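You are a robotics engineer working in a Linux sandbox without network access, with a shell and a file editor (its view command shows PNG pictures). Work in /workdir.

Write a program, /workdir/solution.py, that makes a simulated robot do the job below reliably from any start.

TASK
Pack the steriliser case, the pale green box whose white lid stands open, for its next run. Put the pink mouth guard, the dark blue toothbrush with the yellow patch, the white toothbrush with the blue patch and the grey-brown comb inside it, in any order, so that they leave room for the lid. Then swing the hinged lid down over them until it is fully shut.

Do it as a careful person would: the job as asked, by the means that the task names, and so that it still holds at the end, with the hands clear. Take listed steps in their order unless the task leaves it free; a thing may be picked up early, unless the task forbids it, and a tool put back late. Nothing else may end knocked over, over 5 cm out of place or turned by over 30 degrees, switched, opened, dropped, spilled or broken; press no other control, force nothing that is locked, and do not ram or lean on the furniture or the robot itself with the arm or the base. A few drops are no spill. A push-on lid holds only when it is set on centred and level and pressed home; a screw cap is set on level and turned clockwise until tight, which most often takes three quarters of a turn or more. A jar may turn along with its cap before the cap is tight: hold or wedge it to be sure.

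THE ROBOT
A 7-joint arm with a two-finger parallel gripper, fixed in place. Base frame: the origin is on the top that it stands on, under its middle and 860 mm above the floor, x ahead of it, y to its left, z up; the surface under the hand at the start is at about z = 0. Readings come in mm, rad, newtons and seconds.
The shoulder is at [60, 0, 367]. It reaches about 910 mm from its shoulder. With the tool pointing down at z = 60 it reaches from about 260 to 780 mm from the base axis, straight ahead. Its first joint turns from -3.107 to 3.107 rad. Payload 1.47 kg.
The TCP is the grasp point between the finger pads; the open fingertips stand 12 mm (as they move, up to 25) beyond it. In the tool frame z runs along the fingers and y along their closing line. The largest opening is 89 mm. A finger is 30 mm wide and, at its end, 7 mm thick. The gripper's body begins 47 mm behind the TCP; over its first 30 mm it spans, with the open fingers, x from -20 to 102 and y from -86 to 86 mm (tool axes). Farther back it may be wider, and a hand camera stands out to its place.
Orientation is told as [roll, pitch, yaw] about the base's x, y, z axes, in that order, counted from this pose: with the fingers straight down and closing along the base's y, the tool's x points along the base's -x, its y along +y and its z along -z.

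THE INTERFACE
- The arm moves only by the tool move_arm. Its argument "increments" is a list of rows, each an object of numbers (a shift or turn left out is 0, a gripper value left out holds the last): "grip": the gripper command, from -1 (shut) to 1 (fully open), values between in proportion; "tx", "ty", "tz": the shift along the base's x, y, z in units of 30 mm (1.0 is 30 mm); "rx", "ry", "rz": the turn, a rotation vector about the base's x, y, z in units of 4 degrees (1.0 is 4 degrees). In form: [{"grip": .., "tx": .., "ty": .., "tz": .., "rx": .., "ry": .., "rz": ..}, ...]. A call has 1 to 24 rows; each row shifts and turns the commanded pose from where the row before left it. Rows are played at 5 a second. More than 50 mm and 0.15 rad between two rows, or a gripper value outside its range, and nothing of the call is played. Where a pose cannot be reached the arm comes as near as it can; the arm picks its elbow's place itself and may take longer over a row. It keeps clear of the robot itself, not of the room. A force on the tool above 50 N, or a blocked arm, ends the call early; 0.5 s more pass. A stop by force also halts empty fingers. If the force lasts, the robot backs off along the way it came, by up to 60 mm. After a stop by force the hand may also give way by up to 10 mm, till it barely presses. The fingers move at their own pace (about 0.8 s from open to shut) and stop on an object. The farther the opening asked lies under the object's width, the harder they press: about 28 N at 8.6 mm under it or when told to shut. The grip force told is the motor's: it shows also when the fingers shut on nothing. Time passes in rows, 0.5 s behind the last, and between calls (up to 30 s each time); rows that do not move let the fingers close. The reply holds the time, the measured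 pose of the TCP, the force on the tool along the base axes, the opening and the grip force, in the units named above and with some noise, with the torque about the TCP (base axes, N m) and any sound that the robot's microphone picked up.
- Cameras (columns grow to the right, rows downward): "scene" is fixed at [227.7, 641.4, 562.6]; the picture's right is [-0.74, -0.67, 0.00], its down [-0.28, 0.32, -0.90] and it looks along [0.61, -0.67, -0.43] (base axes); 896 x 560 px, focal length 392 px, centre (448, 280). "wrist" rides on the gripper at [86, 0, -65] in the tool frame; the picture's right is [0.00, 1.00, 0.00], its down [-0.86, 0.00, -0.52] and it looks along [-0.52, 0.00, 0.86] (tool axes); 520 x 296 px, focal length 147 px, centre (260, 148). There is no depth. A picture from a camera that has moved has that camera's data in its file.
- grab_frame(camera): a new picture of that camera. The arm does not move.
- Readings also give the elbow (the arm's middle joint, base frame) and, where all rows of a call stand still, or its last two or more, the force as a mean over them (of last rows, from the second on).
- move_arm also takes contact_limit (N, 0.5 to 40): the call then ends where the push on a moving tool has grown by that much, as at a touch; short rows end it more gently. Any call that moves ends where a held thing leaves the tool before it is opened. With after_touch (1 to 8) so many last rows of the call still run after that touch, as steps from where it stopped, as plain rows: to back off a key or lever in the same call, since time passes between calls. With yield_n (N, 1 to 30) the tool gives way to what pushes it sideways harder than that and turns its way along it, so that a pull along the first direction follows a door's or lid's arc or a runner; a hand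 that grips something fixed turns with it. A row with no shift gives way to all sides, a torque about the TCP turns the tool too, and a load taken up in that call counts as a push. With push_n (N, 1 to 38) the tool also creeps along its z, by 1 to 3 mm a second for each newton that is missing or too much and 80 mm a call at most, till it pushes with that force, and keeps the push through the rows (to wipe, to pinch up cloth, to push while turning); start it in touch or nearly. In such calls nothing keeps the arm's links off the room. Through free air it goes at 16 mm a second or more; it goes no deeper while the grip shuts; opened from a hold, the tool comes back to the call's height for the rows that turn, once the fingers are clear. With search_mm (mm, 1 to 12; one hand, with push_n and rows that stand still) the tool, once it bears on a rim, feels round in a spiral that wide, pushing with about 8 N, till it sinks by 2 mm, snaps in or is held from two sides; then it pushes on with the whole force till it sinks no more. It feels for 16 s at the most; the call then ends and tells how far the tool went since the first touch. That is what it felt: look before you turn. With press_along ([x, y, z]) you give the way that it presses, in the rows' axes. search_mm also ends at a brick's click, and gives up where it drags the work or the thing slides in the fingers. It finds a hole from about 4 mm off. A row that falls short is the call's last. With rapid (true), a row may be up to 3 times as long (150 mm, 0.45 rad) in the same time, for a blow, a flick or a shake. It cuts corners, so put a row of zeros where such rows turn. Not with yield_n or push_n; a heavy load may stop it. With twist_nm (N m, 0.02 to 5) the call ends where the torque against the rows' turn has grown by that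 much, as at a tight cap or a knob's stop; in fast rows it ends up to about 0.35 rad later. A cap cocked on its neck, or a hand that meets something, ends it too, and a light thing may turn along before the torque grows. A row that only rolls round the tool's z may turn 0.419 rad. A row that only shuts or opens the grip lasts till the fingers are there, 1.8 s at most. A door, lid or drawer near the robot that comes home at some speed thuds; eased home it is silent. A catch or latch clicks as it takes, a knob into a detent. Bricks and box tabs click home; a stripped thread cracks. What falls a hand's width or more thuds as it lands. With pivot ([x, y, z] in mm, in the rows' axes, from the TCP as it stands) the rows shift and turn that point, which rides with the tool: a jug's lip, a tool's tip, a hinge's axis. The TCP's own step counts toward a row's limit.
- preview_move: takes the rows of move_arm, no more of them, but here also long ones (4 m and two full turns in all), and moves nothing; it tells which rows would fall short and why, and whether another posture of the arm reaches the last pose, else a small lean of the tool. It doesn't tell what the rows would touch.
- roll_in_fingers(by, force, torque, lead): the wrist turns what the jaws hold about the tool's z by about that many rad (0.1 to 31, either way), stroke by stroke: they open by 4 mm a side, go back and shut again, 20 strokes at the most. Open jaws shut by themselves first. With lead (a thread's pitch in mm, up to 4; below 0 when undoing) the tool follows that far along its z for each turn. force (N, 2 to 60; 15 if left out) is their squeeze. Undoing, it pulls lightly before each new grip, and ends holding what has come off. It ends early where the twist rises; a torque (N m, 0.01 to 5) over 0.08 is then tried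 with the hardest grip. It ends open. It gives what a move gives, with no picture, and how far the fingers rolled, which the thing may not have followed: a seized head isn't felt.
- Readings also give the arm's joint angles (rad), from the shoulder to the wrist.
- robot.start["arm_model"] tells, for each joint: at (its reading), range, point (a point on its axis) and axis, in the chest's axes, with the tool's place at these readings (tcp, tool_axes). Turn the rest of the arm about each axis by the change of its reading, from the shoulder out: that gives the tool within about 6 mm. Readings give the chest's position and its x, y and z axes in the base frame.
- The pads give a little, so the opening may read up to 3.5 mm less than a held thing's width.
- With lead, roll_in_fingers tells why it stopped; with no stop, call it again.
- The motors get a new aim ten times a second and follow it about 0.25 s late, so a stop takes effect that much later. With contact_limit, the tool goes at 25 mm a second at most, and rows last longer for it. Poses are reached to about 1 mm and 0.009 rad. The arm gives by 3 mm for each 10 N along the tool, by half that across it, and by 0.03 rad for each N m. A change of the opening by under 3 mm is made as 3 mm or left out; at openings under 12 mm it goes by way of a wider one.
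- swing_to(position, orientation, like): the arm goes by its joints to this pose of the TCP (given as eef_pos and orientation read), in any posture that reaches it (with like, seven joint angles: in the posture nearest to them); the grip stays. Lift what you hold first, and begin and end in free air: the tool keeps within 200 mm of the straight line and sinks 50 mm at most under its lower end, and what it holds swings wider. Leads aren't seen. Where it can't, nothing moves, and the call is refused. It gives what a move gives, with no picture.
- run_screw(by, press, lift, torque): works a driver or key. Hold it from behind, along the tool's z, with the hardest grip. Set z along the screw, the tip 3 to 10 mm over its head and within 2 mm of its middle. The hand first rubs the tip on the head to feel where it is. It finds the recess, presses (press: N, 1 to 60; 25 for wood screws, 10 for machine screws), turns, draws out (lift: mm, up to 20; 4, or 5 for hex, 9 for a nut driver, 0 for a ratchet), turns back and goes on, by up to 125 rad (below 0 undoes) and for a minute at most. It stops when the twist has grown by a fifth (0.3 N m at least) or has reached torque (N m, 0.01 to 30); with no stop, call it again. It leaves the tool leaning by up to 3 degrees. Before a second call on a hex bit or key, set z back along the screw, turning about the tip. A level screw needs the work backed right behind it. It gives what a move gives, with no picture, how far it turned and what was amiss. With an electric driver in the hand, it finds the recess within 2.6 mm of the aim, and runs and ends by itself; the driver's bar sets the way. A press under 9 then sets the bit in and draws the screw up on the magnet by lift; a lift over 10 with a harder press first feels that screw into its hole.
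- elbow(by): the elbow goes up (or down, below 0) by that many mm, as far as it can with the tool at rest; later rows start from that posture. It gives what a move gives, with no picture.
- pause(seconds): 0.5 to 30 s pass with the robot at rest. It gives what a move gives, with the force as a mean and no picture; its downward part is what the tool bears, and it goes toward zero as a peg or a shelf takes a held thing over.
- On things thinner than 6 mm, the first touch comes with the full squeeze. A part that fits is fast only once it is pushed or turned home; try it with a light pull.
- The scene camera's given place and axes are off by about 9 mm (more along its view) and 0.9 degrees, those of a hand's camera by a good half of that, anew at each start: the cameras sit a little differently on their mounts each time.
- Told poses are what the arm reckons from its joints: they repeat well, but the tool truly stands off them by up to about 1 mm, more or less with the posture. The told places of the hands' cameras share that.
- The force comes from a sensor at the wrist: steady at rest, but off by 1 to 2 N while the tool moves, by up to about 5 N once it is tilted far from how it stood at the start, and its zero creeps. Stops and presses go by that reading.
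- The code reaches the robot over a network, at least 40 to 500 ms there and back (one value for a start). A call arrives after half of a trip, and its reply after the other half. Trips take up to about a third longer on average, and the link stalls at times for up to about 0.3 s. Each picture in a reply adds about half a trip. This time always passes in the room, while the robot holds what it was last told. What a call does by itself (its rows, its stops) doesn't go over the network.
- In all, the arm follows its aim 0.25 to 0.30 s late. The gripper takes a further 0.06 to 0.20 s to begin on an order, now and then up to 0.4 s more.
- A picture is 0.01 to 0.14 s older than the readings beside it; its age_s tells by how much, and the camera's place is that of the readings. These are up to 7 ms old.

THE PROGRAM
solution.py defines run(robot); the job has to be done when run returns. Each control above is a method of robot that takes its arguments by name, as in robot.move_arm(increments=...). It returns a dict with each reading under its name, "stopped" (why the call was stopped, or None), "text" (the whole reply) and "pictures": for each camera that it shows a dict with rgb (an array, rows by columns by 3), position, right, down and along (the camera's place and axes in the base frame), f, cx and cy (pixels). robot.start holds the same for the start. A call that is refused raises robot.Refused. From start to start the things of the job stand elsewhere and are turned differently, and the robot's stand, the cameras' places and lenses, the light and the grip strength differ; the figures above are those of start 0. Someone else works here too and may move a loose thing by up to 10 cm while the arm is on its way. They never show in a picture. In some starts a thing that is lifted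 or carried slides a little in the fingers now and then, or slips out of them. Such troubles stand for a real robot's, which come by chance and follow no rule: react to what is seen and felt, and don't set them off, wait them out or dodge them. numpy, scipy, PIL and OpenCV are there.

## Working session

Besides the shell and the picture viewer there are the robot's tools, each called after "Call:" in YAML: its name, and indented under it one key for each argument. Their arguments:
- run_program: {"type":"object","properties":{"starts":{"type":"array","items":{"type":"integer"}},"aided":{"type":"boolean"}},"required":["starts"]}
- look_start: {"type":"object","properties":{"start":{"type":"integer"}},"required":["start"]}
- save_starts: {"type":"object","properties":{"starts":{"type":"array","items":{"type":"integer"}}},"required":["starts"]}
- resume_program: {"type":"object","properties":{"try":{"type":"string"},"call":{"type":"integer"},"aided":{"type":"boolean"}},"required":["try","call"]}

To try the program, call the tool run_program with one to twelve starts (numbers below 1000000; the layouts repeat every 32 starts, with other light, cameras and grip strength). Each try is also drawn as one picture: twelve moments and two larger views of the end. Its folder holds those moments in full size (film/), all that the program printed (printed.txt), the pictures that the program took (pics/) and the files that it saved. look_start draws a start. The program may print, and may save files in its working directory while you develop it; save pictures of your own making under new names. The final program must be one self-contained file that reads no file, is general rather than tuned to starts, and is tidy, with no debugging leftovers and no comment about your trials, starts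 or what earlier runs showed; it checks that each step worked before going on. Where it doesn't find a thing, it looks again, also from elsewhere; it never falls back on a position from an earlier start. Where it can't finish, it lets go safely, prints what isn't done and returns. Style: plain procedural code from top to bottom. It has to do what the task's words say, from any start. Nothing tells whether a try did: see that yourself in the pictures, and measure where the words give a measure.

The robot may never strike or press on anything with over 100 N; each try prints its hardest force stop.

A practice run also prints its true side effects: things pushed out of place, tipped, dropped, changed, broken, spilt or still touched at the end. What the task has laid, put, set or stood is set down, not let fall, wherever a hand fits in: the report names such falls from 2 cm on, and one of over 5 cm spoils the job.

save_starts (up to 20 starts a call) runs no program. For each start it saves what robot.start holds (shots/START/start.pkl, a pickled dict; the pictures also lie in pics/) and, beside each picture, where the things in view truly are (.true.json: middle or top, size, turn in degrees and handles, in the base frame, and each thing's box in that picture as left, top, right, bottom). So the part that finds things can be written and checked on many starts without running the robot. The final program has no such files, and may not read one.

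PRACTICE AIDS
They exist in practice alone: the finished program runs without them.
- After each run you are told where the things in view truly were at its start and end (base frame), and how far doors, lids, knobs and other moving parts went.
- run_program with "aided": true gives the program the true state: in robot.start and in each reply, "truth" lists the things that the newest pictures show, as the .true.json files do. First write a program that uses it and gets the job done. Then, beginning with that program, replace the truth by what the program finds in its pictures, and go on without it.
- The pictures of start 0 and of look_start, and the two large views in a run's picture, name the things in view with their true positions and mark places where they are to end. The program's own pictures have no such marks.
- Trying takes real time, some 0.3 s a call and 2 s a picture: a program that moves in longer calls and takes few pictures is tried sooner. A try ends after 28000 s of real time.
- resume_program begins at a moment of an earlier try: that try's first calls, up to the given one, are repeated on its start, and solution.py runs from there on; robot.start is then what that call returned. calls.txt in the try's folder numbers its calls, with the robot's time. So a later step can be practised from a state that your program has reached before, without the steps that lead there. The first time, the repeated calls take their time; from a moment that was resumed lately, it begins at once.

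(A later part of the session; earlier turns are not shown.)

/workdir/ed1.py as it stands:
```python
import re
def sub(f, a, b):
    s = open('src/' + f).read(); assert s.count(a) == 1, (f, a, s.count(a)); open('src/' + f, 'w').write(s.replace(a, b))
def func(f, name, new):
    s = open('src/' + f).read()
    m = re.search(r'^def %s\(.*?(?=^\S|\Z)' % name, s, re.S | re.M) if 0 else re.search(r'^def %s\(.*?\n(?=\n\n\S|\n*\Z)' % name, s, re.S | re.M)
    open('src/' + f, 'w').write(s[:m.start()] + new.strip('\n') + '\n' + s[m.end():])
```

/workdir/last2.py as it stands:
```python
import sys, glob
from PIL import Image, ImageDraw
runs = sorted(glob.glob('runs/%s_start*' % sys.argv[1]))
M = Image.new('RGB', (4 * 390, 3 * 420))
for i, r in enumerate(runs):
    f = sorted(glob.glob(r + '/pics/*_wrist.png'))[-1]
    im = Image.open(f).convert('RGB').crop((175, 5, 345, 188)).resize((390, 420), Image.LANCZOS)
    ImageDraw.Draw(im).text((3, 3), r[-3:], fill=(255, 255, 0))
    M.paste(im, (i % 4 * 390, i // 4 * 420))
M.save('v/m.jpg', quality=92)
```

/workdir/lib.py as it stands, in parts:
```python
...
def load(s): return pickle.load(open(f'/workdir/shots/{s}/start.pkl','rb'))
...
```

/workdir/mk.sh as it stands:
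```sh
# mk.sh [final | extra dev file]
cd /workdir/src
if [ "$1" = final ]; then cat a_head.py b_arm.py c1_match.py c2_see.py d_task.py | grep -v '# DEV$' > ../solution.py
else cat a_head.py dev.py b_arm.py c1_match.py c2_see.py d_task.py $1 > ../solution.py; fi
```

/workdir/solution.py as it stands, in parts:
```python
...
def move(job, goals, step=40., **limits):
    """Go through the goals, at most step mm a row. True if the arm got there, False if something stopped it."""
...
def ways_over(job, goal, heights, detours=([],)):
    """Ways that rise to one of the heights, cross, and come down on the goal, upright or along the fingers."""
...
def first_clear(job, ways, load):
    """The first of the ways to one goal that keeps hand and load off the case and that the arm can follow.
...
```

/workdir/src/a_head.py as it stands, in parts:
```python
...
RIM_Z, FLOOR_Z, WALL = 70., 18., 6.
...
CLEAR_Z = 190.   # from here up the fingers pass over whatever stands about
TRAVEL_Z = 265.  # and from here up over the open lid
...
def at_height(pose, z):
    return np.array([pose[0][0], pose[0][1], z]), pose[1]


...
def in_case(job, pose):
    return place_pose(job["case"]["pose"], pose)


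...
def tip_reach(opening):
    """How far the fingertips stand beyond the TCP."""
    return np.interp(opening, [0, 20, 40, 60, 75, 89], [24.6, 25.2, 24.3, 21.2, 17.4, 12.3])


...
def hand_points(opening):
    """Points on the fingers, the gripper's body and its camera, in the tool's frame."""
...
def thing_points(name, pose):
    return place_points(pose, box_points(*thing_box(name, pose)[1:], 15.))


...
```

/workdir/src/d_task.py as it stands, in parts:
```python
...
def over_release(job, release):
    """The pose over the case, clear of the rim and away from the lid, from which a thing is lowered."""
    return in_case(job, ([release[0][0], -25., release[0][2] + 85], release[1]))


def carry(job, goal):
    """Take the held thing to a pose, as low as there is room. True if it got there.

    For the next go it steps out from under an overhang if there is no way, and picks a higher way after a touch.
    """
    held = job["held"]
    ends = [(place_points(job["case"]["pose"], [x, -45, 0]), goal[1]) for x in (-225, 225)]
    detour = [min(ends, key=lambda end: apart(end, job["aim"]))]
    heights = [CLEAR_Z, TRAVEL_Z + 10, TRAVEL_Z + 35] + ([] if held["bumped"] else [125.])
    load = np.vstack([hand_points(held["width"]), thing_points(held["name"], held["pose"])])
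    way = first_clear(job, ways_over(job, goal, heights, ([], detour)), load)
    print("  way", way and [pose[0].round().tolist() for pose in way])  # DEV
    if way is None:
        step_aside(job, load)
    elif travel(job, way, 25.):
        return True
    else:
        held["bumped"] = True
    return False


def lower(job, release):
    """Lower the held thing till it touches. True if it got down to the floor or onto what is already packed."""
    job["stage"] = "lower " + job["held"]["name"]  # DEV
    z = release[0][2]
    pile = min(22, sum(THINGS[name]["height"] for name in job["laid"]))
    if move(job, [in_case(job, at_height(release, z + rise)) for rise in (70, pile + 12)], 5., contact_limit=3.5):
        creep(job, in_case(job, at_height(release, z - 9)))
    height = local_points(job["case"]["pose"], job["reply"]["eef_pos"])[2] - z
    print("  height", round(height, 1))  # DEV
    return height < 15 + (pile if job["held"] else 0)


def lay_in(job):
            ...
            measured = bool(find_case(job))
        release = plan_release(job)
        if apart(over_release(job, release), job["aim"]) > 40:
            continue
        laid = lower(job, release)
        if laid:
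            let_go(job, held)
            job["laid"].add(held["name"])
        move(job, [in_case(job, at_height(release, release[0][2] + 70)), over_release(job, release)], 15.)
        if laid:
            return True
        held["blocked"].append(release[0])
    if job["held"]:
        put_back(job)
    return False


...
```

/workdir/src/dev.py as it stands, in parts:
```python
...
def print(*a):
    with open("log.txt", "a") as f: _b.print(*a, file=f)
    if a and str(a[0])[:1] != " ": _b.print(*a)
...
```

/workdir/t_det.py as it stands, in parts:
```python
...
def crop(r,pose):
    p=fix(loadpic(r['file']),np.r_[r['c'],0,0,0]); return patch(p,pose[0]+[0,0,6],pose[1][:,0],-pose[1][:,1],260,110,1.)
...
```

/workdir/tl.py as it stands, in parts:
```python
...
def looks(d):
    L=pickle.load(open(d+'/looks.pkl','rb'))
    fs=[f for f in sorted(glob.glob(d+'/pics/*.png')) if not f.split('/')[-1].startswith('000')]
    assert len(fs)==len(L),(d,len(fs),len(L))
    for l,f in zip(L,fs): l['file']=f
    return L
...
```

```bash
cd /workdir; ./py last2.py 039; md5sum solution.py; grep -c slipped runs/03[459]_start1*/printed.txt | grep -v ':0'; cat runs/03[459]_start1*/printed.txt | grep -c slipped; grep -n '#' solution.py | grep -iv -- '-----' | cut -c1-150
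```

```text
5fde46acdfcae4dcbc1d660cb0dae57a  solution.py
runs/034_start165/printed.txt:1
runs/034_start166/printed.txt:1
runs/034_start168/printed.txt:1
runs/034_start170/printed.txt:1
runs/035_start171/printed.txt:2
runs/035_start176/printed.txt:1
runs/035_start180/printed.txt:2
runs/039_start182/printed.txt:2
runs/039_start185/printed.txt:2
runs/039_start190/printed.txt:2
15
15:# The case, in its own frame: origin under its middle, x along it, y toward the hinge.
18:TUBE_Y, TUBE_Z = 51., 53.  # a violet lamp tube runs along each long wall
21:BUTTON = (33, -73, 24), (57, -65, 46)  # corners of the start button, which must not be pressed
22:SHUT_Z = 86.  # the top of the shut lid lies below this
23:LID_CLEAR = 94 * DEG  # opened less far than this, the lid is in the hand's way
25:# The things in packing order: half sizes along their own x and y, height, place in the case,
26:# and how well a picture has to match for the thing to count as seen.
35:REACH = 800.     # no grasp is possible farther than this from the arm's first axis
36:PAD = 20 * Z     # where the fingers hold a thing, in the tool's frame
37:CLEAR_Z = 190.   # from here up the fingers pass over whatever stands about
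38:TRAVEL_Z = 265.  # and from here up over the open lid
281:        # Rows add up small errors, so the tally of the aim is drawn toward what the arm reports.
399:# A model is a list of cues. An edge cue is a line that should show as an edge. A band cue is a line that
400:# should have more of some quality than two lines beside it. A quality weighs log red, green, blue and grain.
585:    # What is hidden counts a little, as a poor fit.
863:        # Its outline is half an ellipse. The jaws take the end of a leg and the far side of the arch, or one leg alone.
906:        # Round a thing that lies on top of others the fingers reach deeper than its underside.
1004:        # With the jaws nearly shut, the fingertips go on down to what the thing lies on.
1308:        "camera": (0., np.zeros(3)),  # how well the fingers matched, and how far the camera sits off its mount
1310:        "seen": {}, "margin": {},  # each thing's last known pose, and how clearly it showed
1311:        "ground": {},  # where each thing lay before it was handled
1313:        "failed": [],  # grasps that came to nothing
```

View /workdir/v/m.jpg

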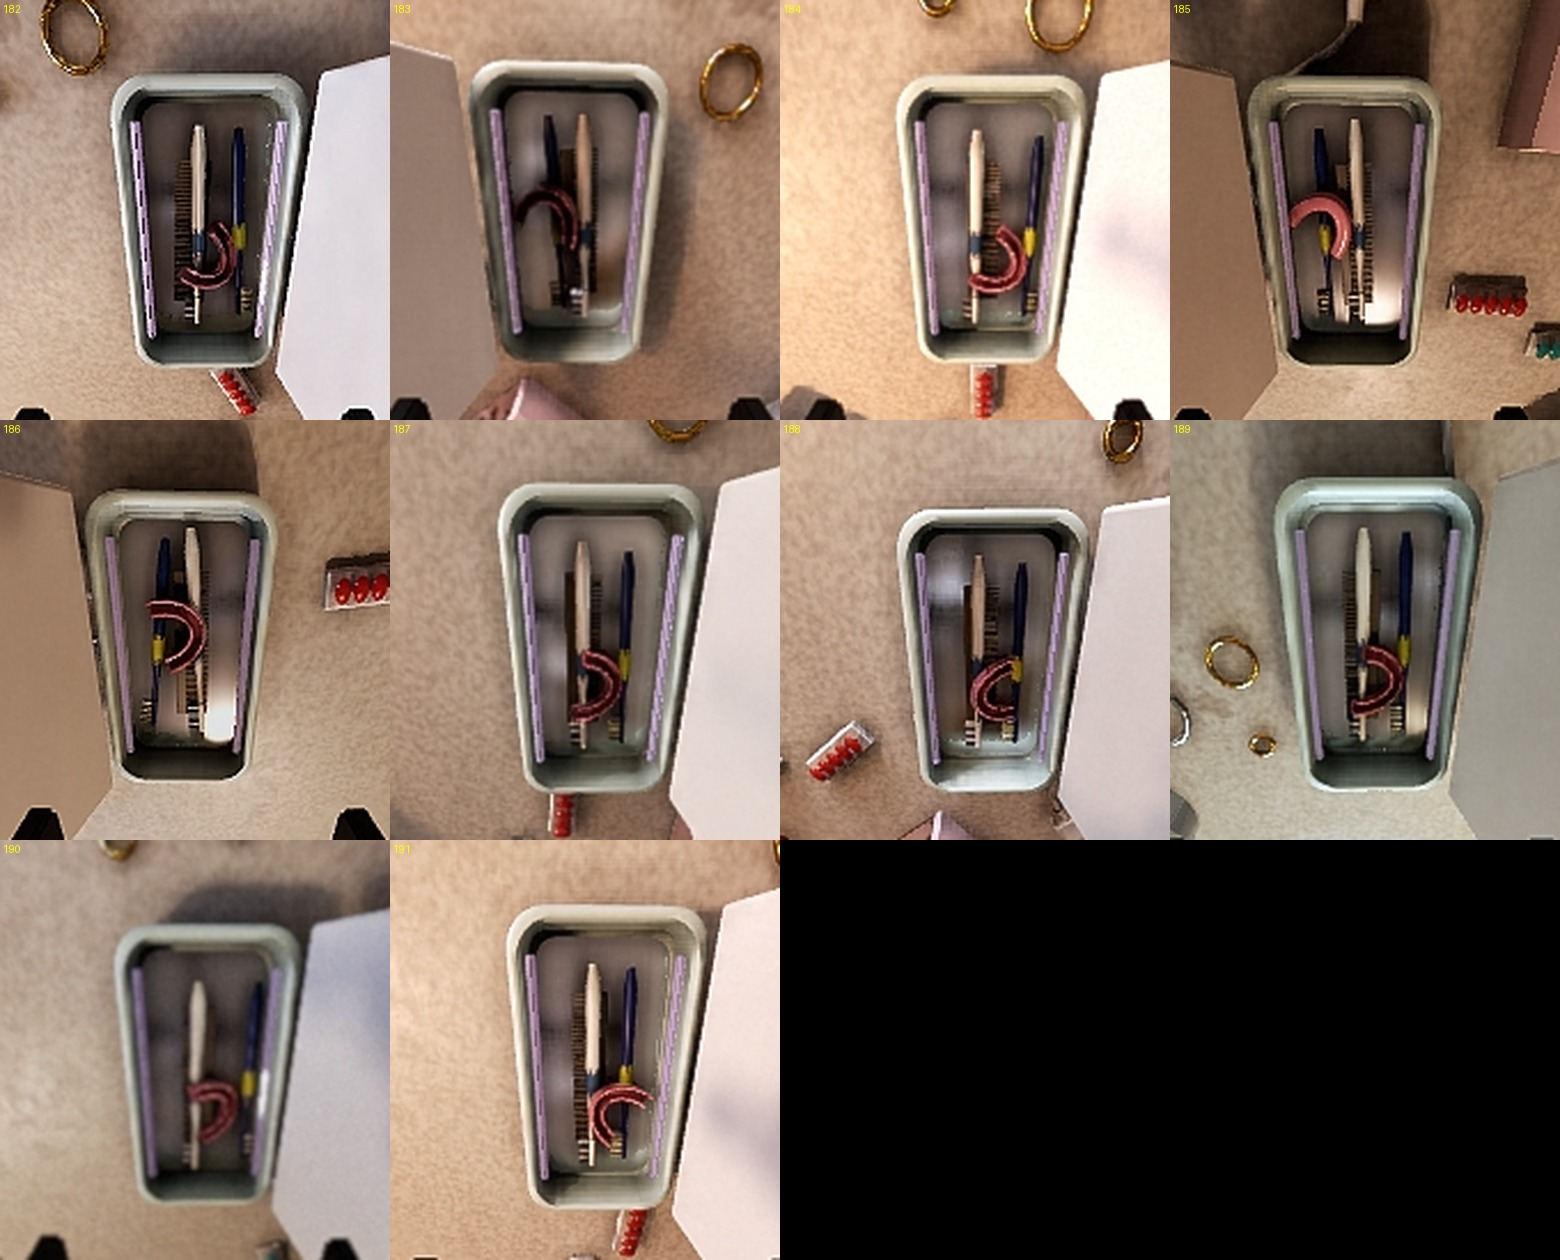

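```bash
cd /workdir; cat > t_hang.py <<'E'
import glob, pickle, numpy as np
out = {}
for f in sorted(glob.glob('runs/0[123]*/looks.pkl')):
    if f[5:8] not in ('014', '023', '025', '027', '030', '031', '032'): continue
    for l in pickle.load(open(f, 'rb')):
        st = l.get('stage') or ''
        if st.startswith('carry ') and l.get('truth') and l['width'] > 5:
            name = st[6:]
            t = [t for t in l['truth'] if name.endswith(t['name']) and np.linalg.norm(np.array(t['centre']) - l['eef_pos']) < 70]
            if not t: continue
            p, R = l['job']['case']['pose']
            out.setdefault(name, []).append(round(t[0]['foot_top_z'][0] - (p + R @ [0, -25, 103])[2]))
for k, v in out.items(): print(k, sorted(v))
E
./py t_hang.py; cat > v190.py <<'E'
import glob
from PIL import Image, ImageDraw
fs = sorted(glob.glob('runs/039_start190/pics/*_wrist.png'))[4:16]
M = Image.new('RGB', (6 * 240, 2 * 280))
for i, f in enumerate(fs):
    im = Image.open(f).convert('RGB').crop((180, 15, 340, 200)).resize((240, 280), Image.LANCZOS)
    ImageDraw.Draw(im).text((3, 3), f[-13:-10], fill=(255, 255, 0)); M.paste(im, (i % 6 * 240, i // 6 * 280))
M.save('v/m.jpg', quality=90)
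E
./py v190.py
```

```text
comb [-17, -4, -3, -3, -3, -3, -2, -2, -2, -2, -2, -1, -1, -1, -1, -1, -1, -1, -1, -1, -1, -1, -1, -1, -1, -1, -1, -1, -1, -1, -1, 0, 0, 0, 0, 0, 0, 0, 0, 0, 0, 0, 0, 0, 1, 2]
blue toothbrush [-10, -5, -5, -3, -2, -2, -2, -2, -2, -2, -2, -2, -2, -1, -1, -1, -1, -1, -1, -1, -1, -1, -1, -1, -1, -1, 0, 0, 0, 0, 0, 0, 0, 0, 0, 0, 0, 0, 1, 1, 1, 1, 1, 1, 2, 3, 4]
white toothbrush [-8, -3, -3, -3, -3, -2, -2, -2, -2, -2, -2, -2, -2, -2, -2, -2, -1, -1, -1, -1, -1, -1, -1, -1, -1, -1, -1, -1, -1, -1, -1, -1, -1, -1, -1, 0, 0, 0, 0, 0, 0, 1, 1, 1, 2, 2, 2]
mouth guard [-15, -7, -5, -5, -3, -3, -2, -2, -2, -2, -2, -2, -2, -2, -2, -2, -2, -2, -2, -2, -2, -2, -2, -1, -1, -1, -1, -1, -1, -1, -1, -1, -1, -1, 0, 0, 0, 0, 0, 0, 0, 0, 0, 1, 1, 1, 2, 2, 2]
```

View /workdir/v/m.jpg

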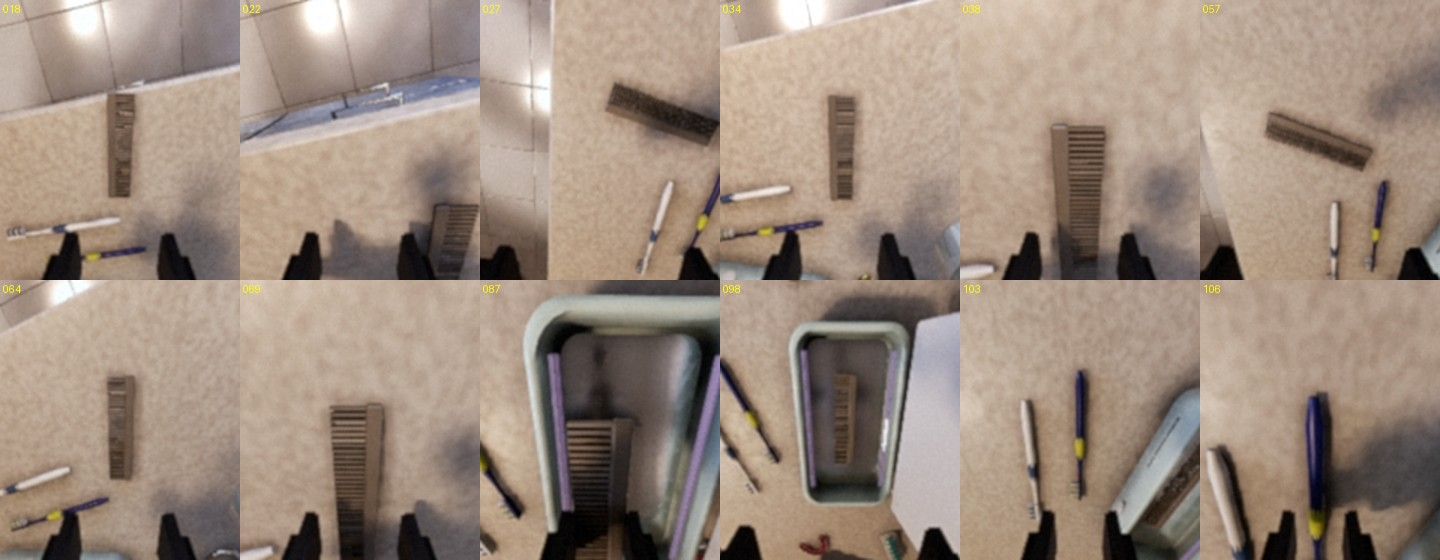

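```bash
cd /workdir && cat > e_rim.py <<'E'
from ed1 import *
sub("a_head.py", "TRAVEL_Z = 265.  # and from here up over the open lid\n",
    "TRAVEL_Z = 265.  # and from here up over the open lid\nOVER_RIM = 68.   # raised this far off the case's floor, a held thing passes over its rim\n")
sub("d_task.py", "release[0][2] + 85]", "release[0][2] + OVER_RIM]")
sub("d_task.py", '''    heights = [CLEAR_Z, TRAVEL_Z + 10, TRAVEL_Z + 35] + ([] if held["bumped"] else [125.])
    load = np.vstack([hand_points(held["width"]), thing_points(held["name"], held["pose"])])
    way = first_clear(job, ways_over(job, goal, heights, ([], detour)), load)
''', '''    ways = ways_over(job, goal, (CLEAR_Z, TRAVEL_Z + 10, TRAVEL_Z + 35), ([], detour))
    if not held["bumped"]:
        low = max(goal[0][2], FLOOR_Z + OVER_RIM + tip_reach(held["width"]))
        ways = ways_over(job, goal, (low, low + 4)) + ways_over(job, goal, [low + 17], ([], detour)) + ways
    load = np.vstack([hand_points(held["width"]), thing_points(held["name"], held["pose"])])
    way = first_clear(job, ways, load)
''')
sub("d_task.py", '''    if move(job, [in_case(job, at_height(release, z + rise)) for rise in (70, pile + 12)], 5., contact_limit=3.5):
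''', '''    way = [in_case(job, at_height(release, z + rise)) for rise in (OVER_RIM, pile + 12)]
    if move(job, way, 5., contact_limit=3.5):
''')
sub("d_task.py", "release[0][2] + 70))", "release[0][2] + OVER_RIM))")
E
./py e_rim.py && sh mk.sh; sed -n 1,60p mock.py | grep -n "print\|log" | cut -c1-160; nproc
```

```text
38:    open('log.txt','w').close(); r=R(k); t=time.time(); G={}
53:    print(k,'sim',round(r.t),'cpu',round(time.time()-t),'calls',r.n,'looks',len(G['_LOG']),flush=True); os.system(f'cp log.txt log{k}.txt; grep -E "RETRY|ref
2
```

Call:
run_program:
  starts: [16,20,25,22]
  aided: true

```text
start 16: the program ran to its end; ended at 409 s after 156 calls; force stops 0; side effects: none; picture: runs/040_start16/film.png
truly, at the start (base frame, mm): mouth guard middle [208.0, 327.0, 6.0], turned 110.0 degrees; UV steriliser middle [481.0, 69.0, 39.0], turned 126.0 degrees; toothbrush middle [383.0, 314.0, 6.0], turned -47.0 degrees; toothbrush middle [315.0, 334.0, 6.0], turned -47.0 degrees; comb middle [492.0, 347.0, 3.0], turned -139.0 degrees; UV steriliser lid middle [411.0, 17.0, 144.0], turned to 98.5 degrees (shut 0.0, open 105.0)
truly, at the end (base frame, mm): UV steriliser middle [482.0, 71.0, 38.0], turned 127.0 degrees; UV steriliser lid middle [486.0, 76.0, 79.0], turned to -0.0 degrees (shut 0.0, open 105.0); UV steriliser cord middle [516.0, 25.0, 21.0]; UV steriliser plug middle [611.0, -41.0, 21.0], turned -135.0 degrees; red gel nail stand middle [339.0, 14.0, 13.0], turned -135.0 degrees; brass hoop middle [629.0, 233.0, 3.0], turned -135.0 degrees; nail lamp start button middle [438.0, -184.0, 94.0], slid to -0.0 (shut 0.0, open 3.0); gold ring middle [573.0, 304.0, 3.0], turned -135.0 degrees; ultrasonic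 bath start button middle [741.0, 270.0, 55.0], slid to -0.0 (shut 0.0, open 3.0); nail lamp middle [437.0, -182.0, 46.0], turned -135.0 degrees; ultrasonic bath lid middle [829.0, 231.0, 114.0], turned to -0.0 degrees (shut 0.0, open 105.0); silver bangle middle [679.0, 325.0, 4.0], turned -135.0 degrees; teal gel nail stand middle [233.0, -21.0, 13.0], turned -135.0 degrees; ultrasonic bath middle [826.0, 235.0, 55.0], turned -135.0 degrees; nail polish bottle middle [240.0, -141.0, 36.0], turned -135.0 degrees; water jug middle [643.0, 474.0, 73.0], turned 115.0 degrees
truly, parts that move: UV steriliser lid turns from 0 (shut) to 105 (open) degrees: 98.5 at the start, -0 to 100.9 on the way, -0 at the end; UV steriliser start button slides from 0 (shut) to 3 (open) mm: -0 at the start, -0 to -0 on the way, -0 at the end; ultrasonic bath start button slides from 0 (shut) to 3 (open) mm: -0 at the start, -0 to -0 on the way, -0 at the end; nail lamp start button slides from 0 (shut) to 3 (open) mm: -0 at the start, -0 to -0 on the way, -0 at the end; ultrasonic bath lid turns from 0 (shut) to 105 (open) degrees: -0 at the start, -0 to -0 on the way, -0 at the end
The case is packed and its lid is shut.

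start 20: the program ran to its end; ended at 381 s after 143 calls; force stops 0; side effects: none; picture: runs/040_start20/film.png
truly, at the start (base frame, mm): mouth guard middle [136.0, 260.0, 6.0], turned 175.0 degrees; UV steriliser middle [475.0, 88.0, 35.0], turned -113.0 degrees; toothbrush middle [348.0, 278.0, 6.0], turned -47.0 degrees; toothbrush middle [280.0, 299.0, 6.0], turned -47.0 degrees; comb middle [389.0, 512.0, 3.0], turned 175.0 degrees; UV steriliser lid middle [551.0, 55.0, 145.0], turned to 100.0 degrees (shut 0.0, open 105.0); nail lamp start button middle [403.0, -219.0, 94.0], slid to -0.0 (shut 0.0, open 3.0); nail lamp middle [402.0, -218.0, 46.0], turned -135.0 degrees; nail lamp plug middle [491.0, -378.0, 130.0], turned -135.0 degrees; UV steriliser plug middle [580.0, -85.0, 22.0], turned -135.0 degrees; UV steriliser cord middle [542.0, -1.0, 16.0]; UV steriliser start button middle [396.0, 73.0, 35.0], slid to -0.0 (shut 0.0, open 3.0); red gel nail stand middle [304.0, -21.0, 13.0], turned -135.0 degrees; nail lamp cord middle [475.0, -338.0, 29.0]; nail polish bottle middle [205.0, -177.0, 36.0], turned -135.0 degrees; teal gel nail stand middle [198.0, -57.0, 13.0], turned -135.0 degrees
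truly, at the end (base frame, mm): UV steriliser middle [478.0, 87.0, 35.0], turned -113.0 degrees; UV steriliser lid middle [472.0, 89.0, 76.0], turned to -0.0 degrees (shut 0.0, open 105.0); UV steriliser start button middle [398.0, 72.0, 35.0], slid to -0.0 (shut 0.0, open 3.0); UV steriliser cord middle [543.0, -2.0, 16.0]; red gel nail stand middle [304.0, -21.0, 13.0], turned -135.0 degrees; brass hoop middle [594.0, 198.0, 3.0], turned -135.0 degrees; gold ring middle [537.0, 269.0, 3.0], turned -135.0 degrees; UV steriliser plug middle [580.0, -85.0, 22.0], turned -135.0 degrees; ultrasonic bath start button middle [706.0, 235.0, 55.0], slid to -0.0 (shut 0.0, open 3.0); nail lamp start button middle [403.0, -219.0, 94.0], slid to -0.0 (shut 0.0, open 3.0); silver bangle middle [643.0, 290.0, 4.0], turned -135.0 degrees; teal gel nail stand middle [198.0, -57.0, 13.0], turned -135.0 degrees; nail lamp middle [402.0, -218.0, 46.0], turned -135.0 degrees; ultrasonic bath lid middle [794.0, 196.0, 114.0], turned to -0.0 degrees (shut 0.0, open 105.0); water jug middle [608.0, 439.0, 73.0], turned 115.0 degrees; ultrasonic bath middle [791.0, 199.0, 55.0], turned -135.0 degrees
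truly, parts that move: UV steriliser lid turns from 0 (shut) to 105 (open) degrees: 100 at the start, -0 to 100.4 on the way, -0 at the end; nail lamp start button slides from 0 (shut) to 3 (open) mm: -0 at the start, -0 to -0 on the way, -0 at the end; UV steriliser start button slides from 0 (shut) to 3 (open) mm: -0 at the start, -0 to -0 on the way, -0 at the end; ultrasonic bath start button slides from 0 (shut) to 3 (open) mm: -0 at the start, -0 to -0 on the way, -0 at the end; ultrasonic bath lid turns from 0 (shut) to 105 (open) degrees: -0 at the start, -0 to -0 on the way, -0 at the end
The case is packed and its lid is shut.

start 25: the program ran to its end; ended at 380 s after 140 calls; force stops 0; side effects: none; picture: runs/040_start25/film.png
truly, at the start (base frame, mm): mouth guard middle [209.0, -58.0, 6.0], turned -8.0 degrees; UV steriliser middle [77.0, -485.0, 38.0], turned -131.0 degrees; toothbrush middle [314.0, -383.0, 6.0], turned -137.0 degrees; toothbrush middle [334.0, -315.0, 6.0], turned -137.0 degrees; comb middle [468.0, -337.0, 3.0], turned -47.0 degrees; UV steriliser lid middle [144.0, -540.0, 147.0], turned to 103.0 degrees (shut 0.0, open 105.0); nail lamp start button middle [-184.0, -438.0, 94.0], slid to -0.0 (shut 0.0, open 3.0); UV steriliser plug middle [-51.0, -617.0, 22.0], turned 134.0 degrees; nail lamp middle [-182.0, -437.0, 46.0], turned 135.0 degrees; UV steriliser cord middle [61.0, -586.0, 13.0]; nail lamp plug middle [-342.0, -526.0, 130.0], turned 135.0 degrees; red gel nail stand middle [14.0, -339.0, 13.0], turned 135.0 degrees
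truly, at the end (base frame, mm): UV steriliser middle [77.0, -485.0, 38.0], turned -132.0 degrees; UV steriliser lid middle [72.0, -480.0, 79.0], turned to -0.0 degrees (shut 0.0, open 105.0); UV steriliser cord middle [61.0, -587.0, 14.0]; red gel nail stand middle [14.0, -339.0, 13.0], turned 135.0 degrees; nail lamp start button middle [-184.0, -438.0, 94.0], slid to -0.0 (shut 0.0, open 3.0); UV steriliser plug middle [-50.0, -618.0, 22.0], turned 134.0 degrees; nail lamp middle [-182.0, -437.0, 46.0], turned 135.0 degrees; teal gel nail stand middle [-21.0, -233.0, 13.0], turned 135.0 degrees; brass hoop middle [233.0, -629.0, 3.0], turned 135.0 degrees; nail polish bottle middle [-141.0, -240.0, 36.0], turned 135.0 degrees; gold ring middle [304.0, -573.0, 3.0], turned 135.0 degrees; nail polish bottle middle [-113.0, -184.0, 36.0], turned 155.0 degrees; nail lamp plug middle [-342.0, -526.0, 130.0], turned 135.0 degrees; nail lamp cord middle [-303.0, -510.0, 29.0]; silver bangle middle [325.0, -679.0, 4.0], turned 135.0 degrees; ultrasonic bath lid middle [231.0, -829.0, 114.0], turned to -0.0 degrees (shut 0.0, open 105.0)
truly, parts that move: UV steriliser lid turns from 0 (shut) to 105 (open) degrees: 103 at the start, -0 to 105 on the way, -0 at the end; nail lamp start button slides from 0 (shut) to 3 (open) mm: -0 at the start, -0 to -0 on the way, -0 at the end; ultrasonic bath start button slides from 0 (shut) to 3 (open) mm: -0 at the start, -0 to -0 on the way, -0 at the end; ultrasonic bath lid turns from 0 (shut) to 105 (open) degrees: -0 at the start, -0 to -0 on the way, -0 at the end
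The case is packed and its lid is shut.

start 22: the program ran to its end; ended at 362 s after 150 calls; force stops 0; side effects: none; picture: runs/040_start22/film.png
truly, at the start (base frame, mm): mouth guard middle [304.0, 200.0, 6.0], turned 113.0 degrees; UV steriliser middle [513.0, 102.0, 35.0], turned -165.0 degrees; toothbrush middle [383.0, 314.0, 6.0], turned -47.0 degrees; toothbrush middle [315.0, 334.0, 6.0], turned -47.0 degrees; comb middle [157.0, 293.0, 3.0], turned -59.0 degrees; UV steriliser lid middle [534.0, 22.0, 145.0], turned to 100.1 degrees (shut 0.0, open 105.0); UV steriliser start button middle [453.0, 155.0, 35.0], slid to -0.0 (shut 0.0, open 3.0)
truly, at the end (base frame, mm): UV steriliser middle [513.0, 102.0, 35.0], turned -165.0 degrees; UV steriliser lid middle [512.0, 108.0, 76.0], turned to -0.0 degrees (shut 0.0, open 105.0); UV steriliser start button middle [453.0, 155.0, 35.0], slid to -0.0 (shut 0.0, open 3.0); UV steriliser cord middle [562.0, 10.0, 35.0]; brass hoop middle [629.0, 233.0, 3.0], turned -135.0 degrees; gold ring middle [573.0, 304.0, 3.0], turned -135.0 degrees; UV steriliser plug middle [615.0, -49.0, 22.0], turned -135.0 degrees; red gel nail stand middle [339.0, 14.0, 13.0], turned -135.0 degrees; ultrasonic bath start button middle [741.0, 270.0, 55.0], slid to -0.0 (shut 0.0, open 3.0); silver bangle middle [679.0, 325.0, 4.0], turned -135.0 degrees; ultrasonic bath lid middle [829.0, 231.0, 114.0], turned to -0.0 degrees (shut 0.0, open 105.0); nail lamp start button middle [438.0, -184.0, 94.0], slid to -0.0 (shut 0.0, open 3.0); nail lamp middle [437.0, -182.0, 46.0], turned -135.0 degrees; ultrasonic bath middle [826.0, 234.0, 55.0], turned -135.0 degrees; teal gel nail stand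 middle [233.0, -21.0, 13.0], turned -135.0 degrees
truly, parts that move: UV steriliser lid turns from 0 (shut) to 105 (open) degrees: 100.1 at the start, -0 to 100.3 on the way, -0 at the end; UV steriliser start button slides from 0 (shut) to 3 (open) mm: -0 at the start, -0 to -0 on the way, -0 at the end; ultrasonic bath start button slides from 0 (shut) to 3 (open) mm: -0 at the start, -0 to -0 on the way, -0 at the end; nail lamp start button slides from 0 (shut) to 3 (open) mm: -0 at the start, -0 to -0 on the way, -0 at the end; ultrasonic bath lid turns from 0 (shut) to 105 (open) degrees: -0 at the start, -0 to -0 on the way, -0 at the end
The case is packed and its lid is shut.
```

```bash
cd /workdir; cat > t_ways.py <<'E'
import sys, glob, re
for f in sorted(glob.glob(sys.argv[1])):
    out = []
    for l in open(f):
        if l.startswith('  way ['):
            w = eval(l[6:]); out.append('z%d/%d%s' % (max(p[2] for p in w), w[-1][2], 'D' if len(w) > 4 else ''))
        elif l.startswith('  way'): out.append('NOWAY')
        elif l.startswith('  case check'): out.append('(' + l[13:].strip() + ')')
        elif ' carry ' in l and ('TOUCH' in l or 'STOP' in l): out.append('BUMP')
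        elif ' carry: ' in l: out.append(l.split('err')[-1].strip().replace(' ', ''))
    print(f[-18:], *out)
E
./py t_ways.py 'runs/040*/log.txt'; ./py t_ways.py 'runs/023_start2[02]/log.txt'; ./py t_ways.py 'runs/023_start48/log.txt'; ./py t_ways.py 'runs/014_start89/log.txt'
```

```text
40_start16/log.txt z112/112 [0,0,1]t1 (0.52 2.5) z119/115 [-4,-7,0]t91 (0.55 2.7) z114/114 [1,-3,0]t90 (0.52 5.7) z108/107 [3,-1,2]t0 (0.33 3.1)
40_start20/log.txt z111/111 [2,0,0]t0 (0.54 0.6) z115/115 [-3,-3,0]t90 (0.57 2.5) z112/112 [2,-4,1]t90 (0.53 0.2) z125/108D [-2,0,1]t0 (0.33 3.3)
40_start22/log.txt z111/111 [1,-2,1]t1 (0.53 1.0) z115/115 [-5,-1,0]t90 (0.56 0.9) z112/112 [1,-2,1]t90 (0.53 0.3) z107/107 [1,2,1]t0 (0.34 2.4)
40_start25/log.txt z129/112D [-1,1,0]t1 (0.53 2.8) z134/117D [-3,-3,1]t91 (0.52 3.2) z132/115D [-2,0,1]t91 (0.51 3.4) z135/118D [0,1,2]t3 (0.54 4.3)
23_start20/log.txt z129/129 [1,0,0]t1 (0.53 0.9) z132/132 [-2,-3,0]t90 (0.57 2.6) z129/129 [3,-4,0]t90 (0.55 0.8) z300/129 [-1,2,0]t0 (0.58 0.6)
23_start22/log.txt z128/128 [0,-1,0]t0 (0.51 0.8) z131/131 [-4,0,0]t91 (0.56 0.7) z132/132 [1,-2,0]t90 (0.5 1.4) z125/124 [1,2,1]t0 (0.43 2.9)
23_start48/log.txt z131/131 [0,-1,3]t1 (0.51 2.8) z132/132 [-2,-3,0]t90 (0.58 1.4) z130/130 [-3,1,0]t90 (0.57 2.4) z125/124 [-3,0,1]t0 (0.31 4.6)
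14_start89/log.txt z129/129D [-1,1,0]t0 (0.47 2.2) z132/132D [2,-4,1]t91 (0.52 1.5) z131/131D [2,-1,1]t91 (0.55 1.3) z143/143 [2,2,0]t19 (0.49 4.6)
```

```bash
cd /workdir && sh mk.sh final && awk 'length>120' solution.py | wc -l; grep -c 'DEV\|"dev"\|stage\|truth\|pickle\|open(' solution.py; python3 -m py_compile solution.py 2>&1 | tail -2; wc solution.py; md5sum solution.py old/sol_034.py; diff solution.py old/sol_034.py | cut -c1-200
```

```text
0
0
 1340  8246 63562 solution.py
47d714f1de9b3e66be308d7ee4a234c3  solution.py
5fde46acdfcae4dcbc1d660cb0dae57a  old/sol_034.py
39d38
< OVER_RIM = 68.   # raised this far off the case's floor, a held thing passes over its rim
1144c1143
<     return in_case(job, ([release[0][0], -25., release[0][2] + OVER_RIM], release[1]))
---
>     return in_case(job, ([release[0][0], -25., release[0][2] + 85], release[1]))
1155,1158c1154
<     ways = ways_over(job, goal, (CLEAR_Z, TRAVEL_Z + 10, TRAVEL_Z + 35), ([], detour))
<     if not held["bumped"]:
<         low = max(goal[0][2], FLOOR_Z + OVER_RIM + tip_reach(held["width"]))
<         ways = ways_over(job, goal, (low, low + 4)) + ways_over(job, goal, [low + 17], ([], detour)) + ways
---
>     heights = [CLEAR_Z, TRAVEL_Z + 10, TRAVEL_Z + 35] + ([] if held["bumped"] else [125.])
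1160c1156
<     way = first_clear(job, ways, load)
---
>     way = first_clear(job, ways_over(job, goal, heights, ([], detour)), load)
1174,1175c1170
<     way = [in_case(job, at_height(release, z + rise)) for rise in (OVER_RIM, pile + 12)]
<     if move(job, way, 5., contact_limit=3.5):
---
>     if move(job, [in_case(job, at_height(release, z + rise)) for rise in (70, pile + 12)], 5., contact_limit=3.5):
1205c1200
<         move(job, [in_case(job, at_height(release, release[0][2] + OVER_RIM)), over_release(job, release)], 15.)
---
>         move(job, [in_case(job, at_height(release, release[0][2] + 70)), over_release(job, release)], 15.)
```

```bash
cd /workdir; ls; ls old
```

```text
__pycache__
b1.py
b2.py
b3.py
b4.py
base.py
crops.py
ds.py
e.py
e_empty.py
e_lid.py
e_low.py
e_pair.py
e_rim.py
e_way.py
ed1.py
last.py
last2.py
lg.sh
lg2.sh
lib.py
m1.py
mk.sh
mkres.py
mock.py
mock2.py
mont.py
old
pics
plug.py
py
refcal.py
runs
shots
solution.py
src
start0
summ.py
t1.py
t_140.py
t_140b.py
t_140c.py
t_cal.py
t_case.py
t_comb.py
t_depth.py
t_det.py
t_false.py
t_grip.py
t_hang.py
t_held.py
t_laid.py
t_lid.py
t_near.py
t_ways.py
tl.py
v
v190.py
vz.py
sol_026.py
sol_028.py
sol_029.py
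sol_033.py
sol_034.py
src1
src2
src3
src4
src5
src6
src7
src8
src9
```

```bash
cd /workdir && cp solution.py old/sol_041.py && rm -rf old/src10 && cp -r src old/src10
```

```text
(no output)
```

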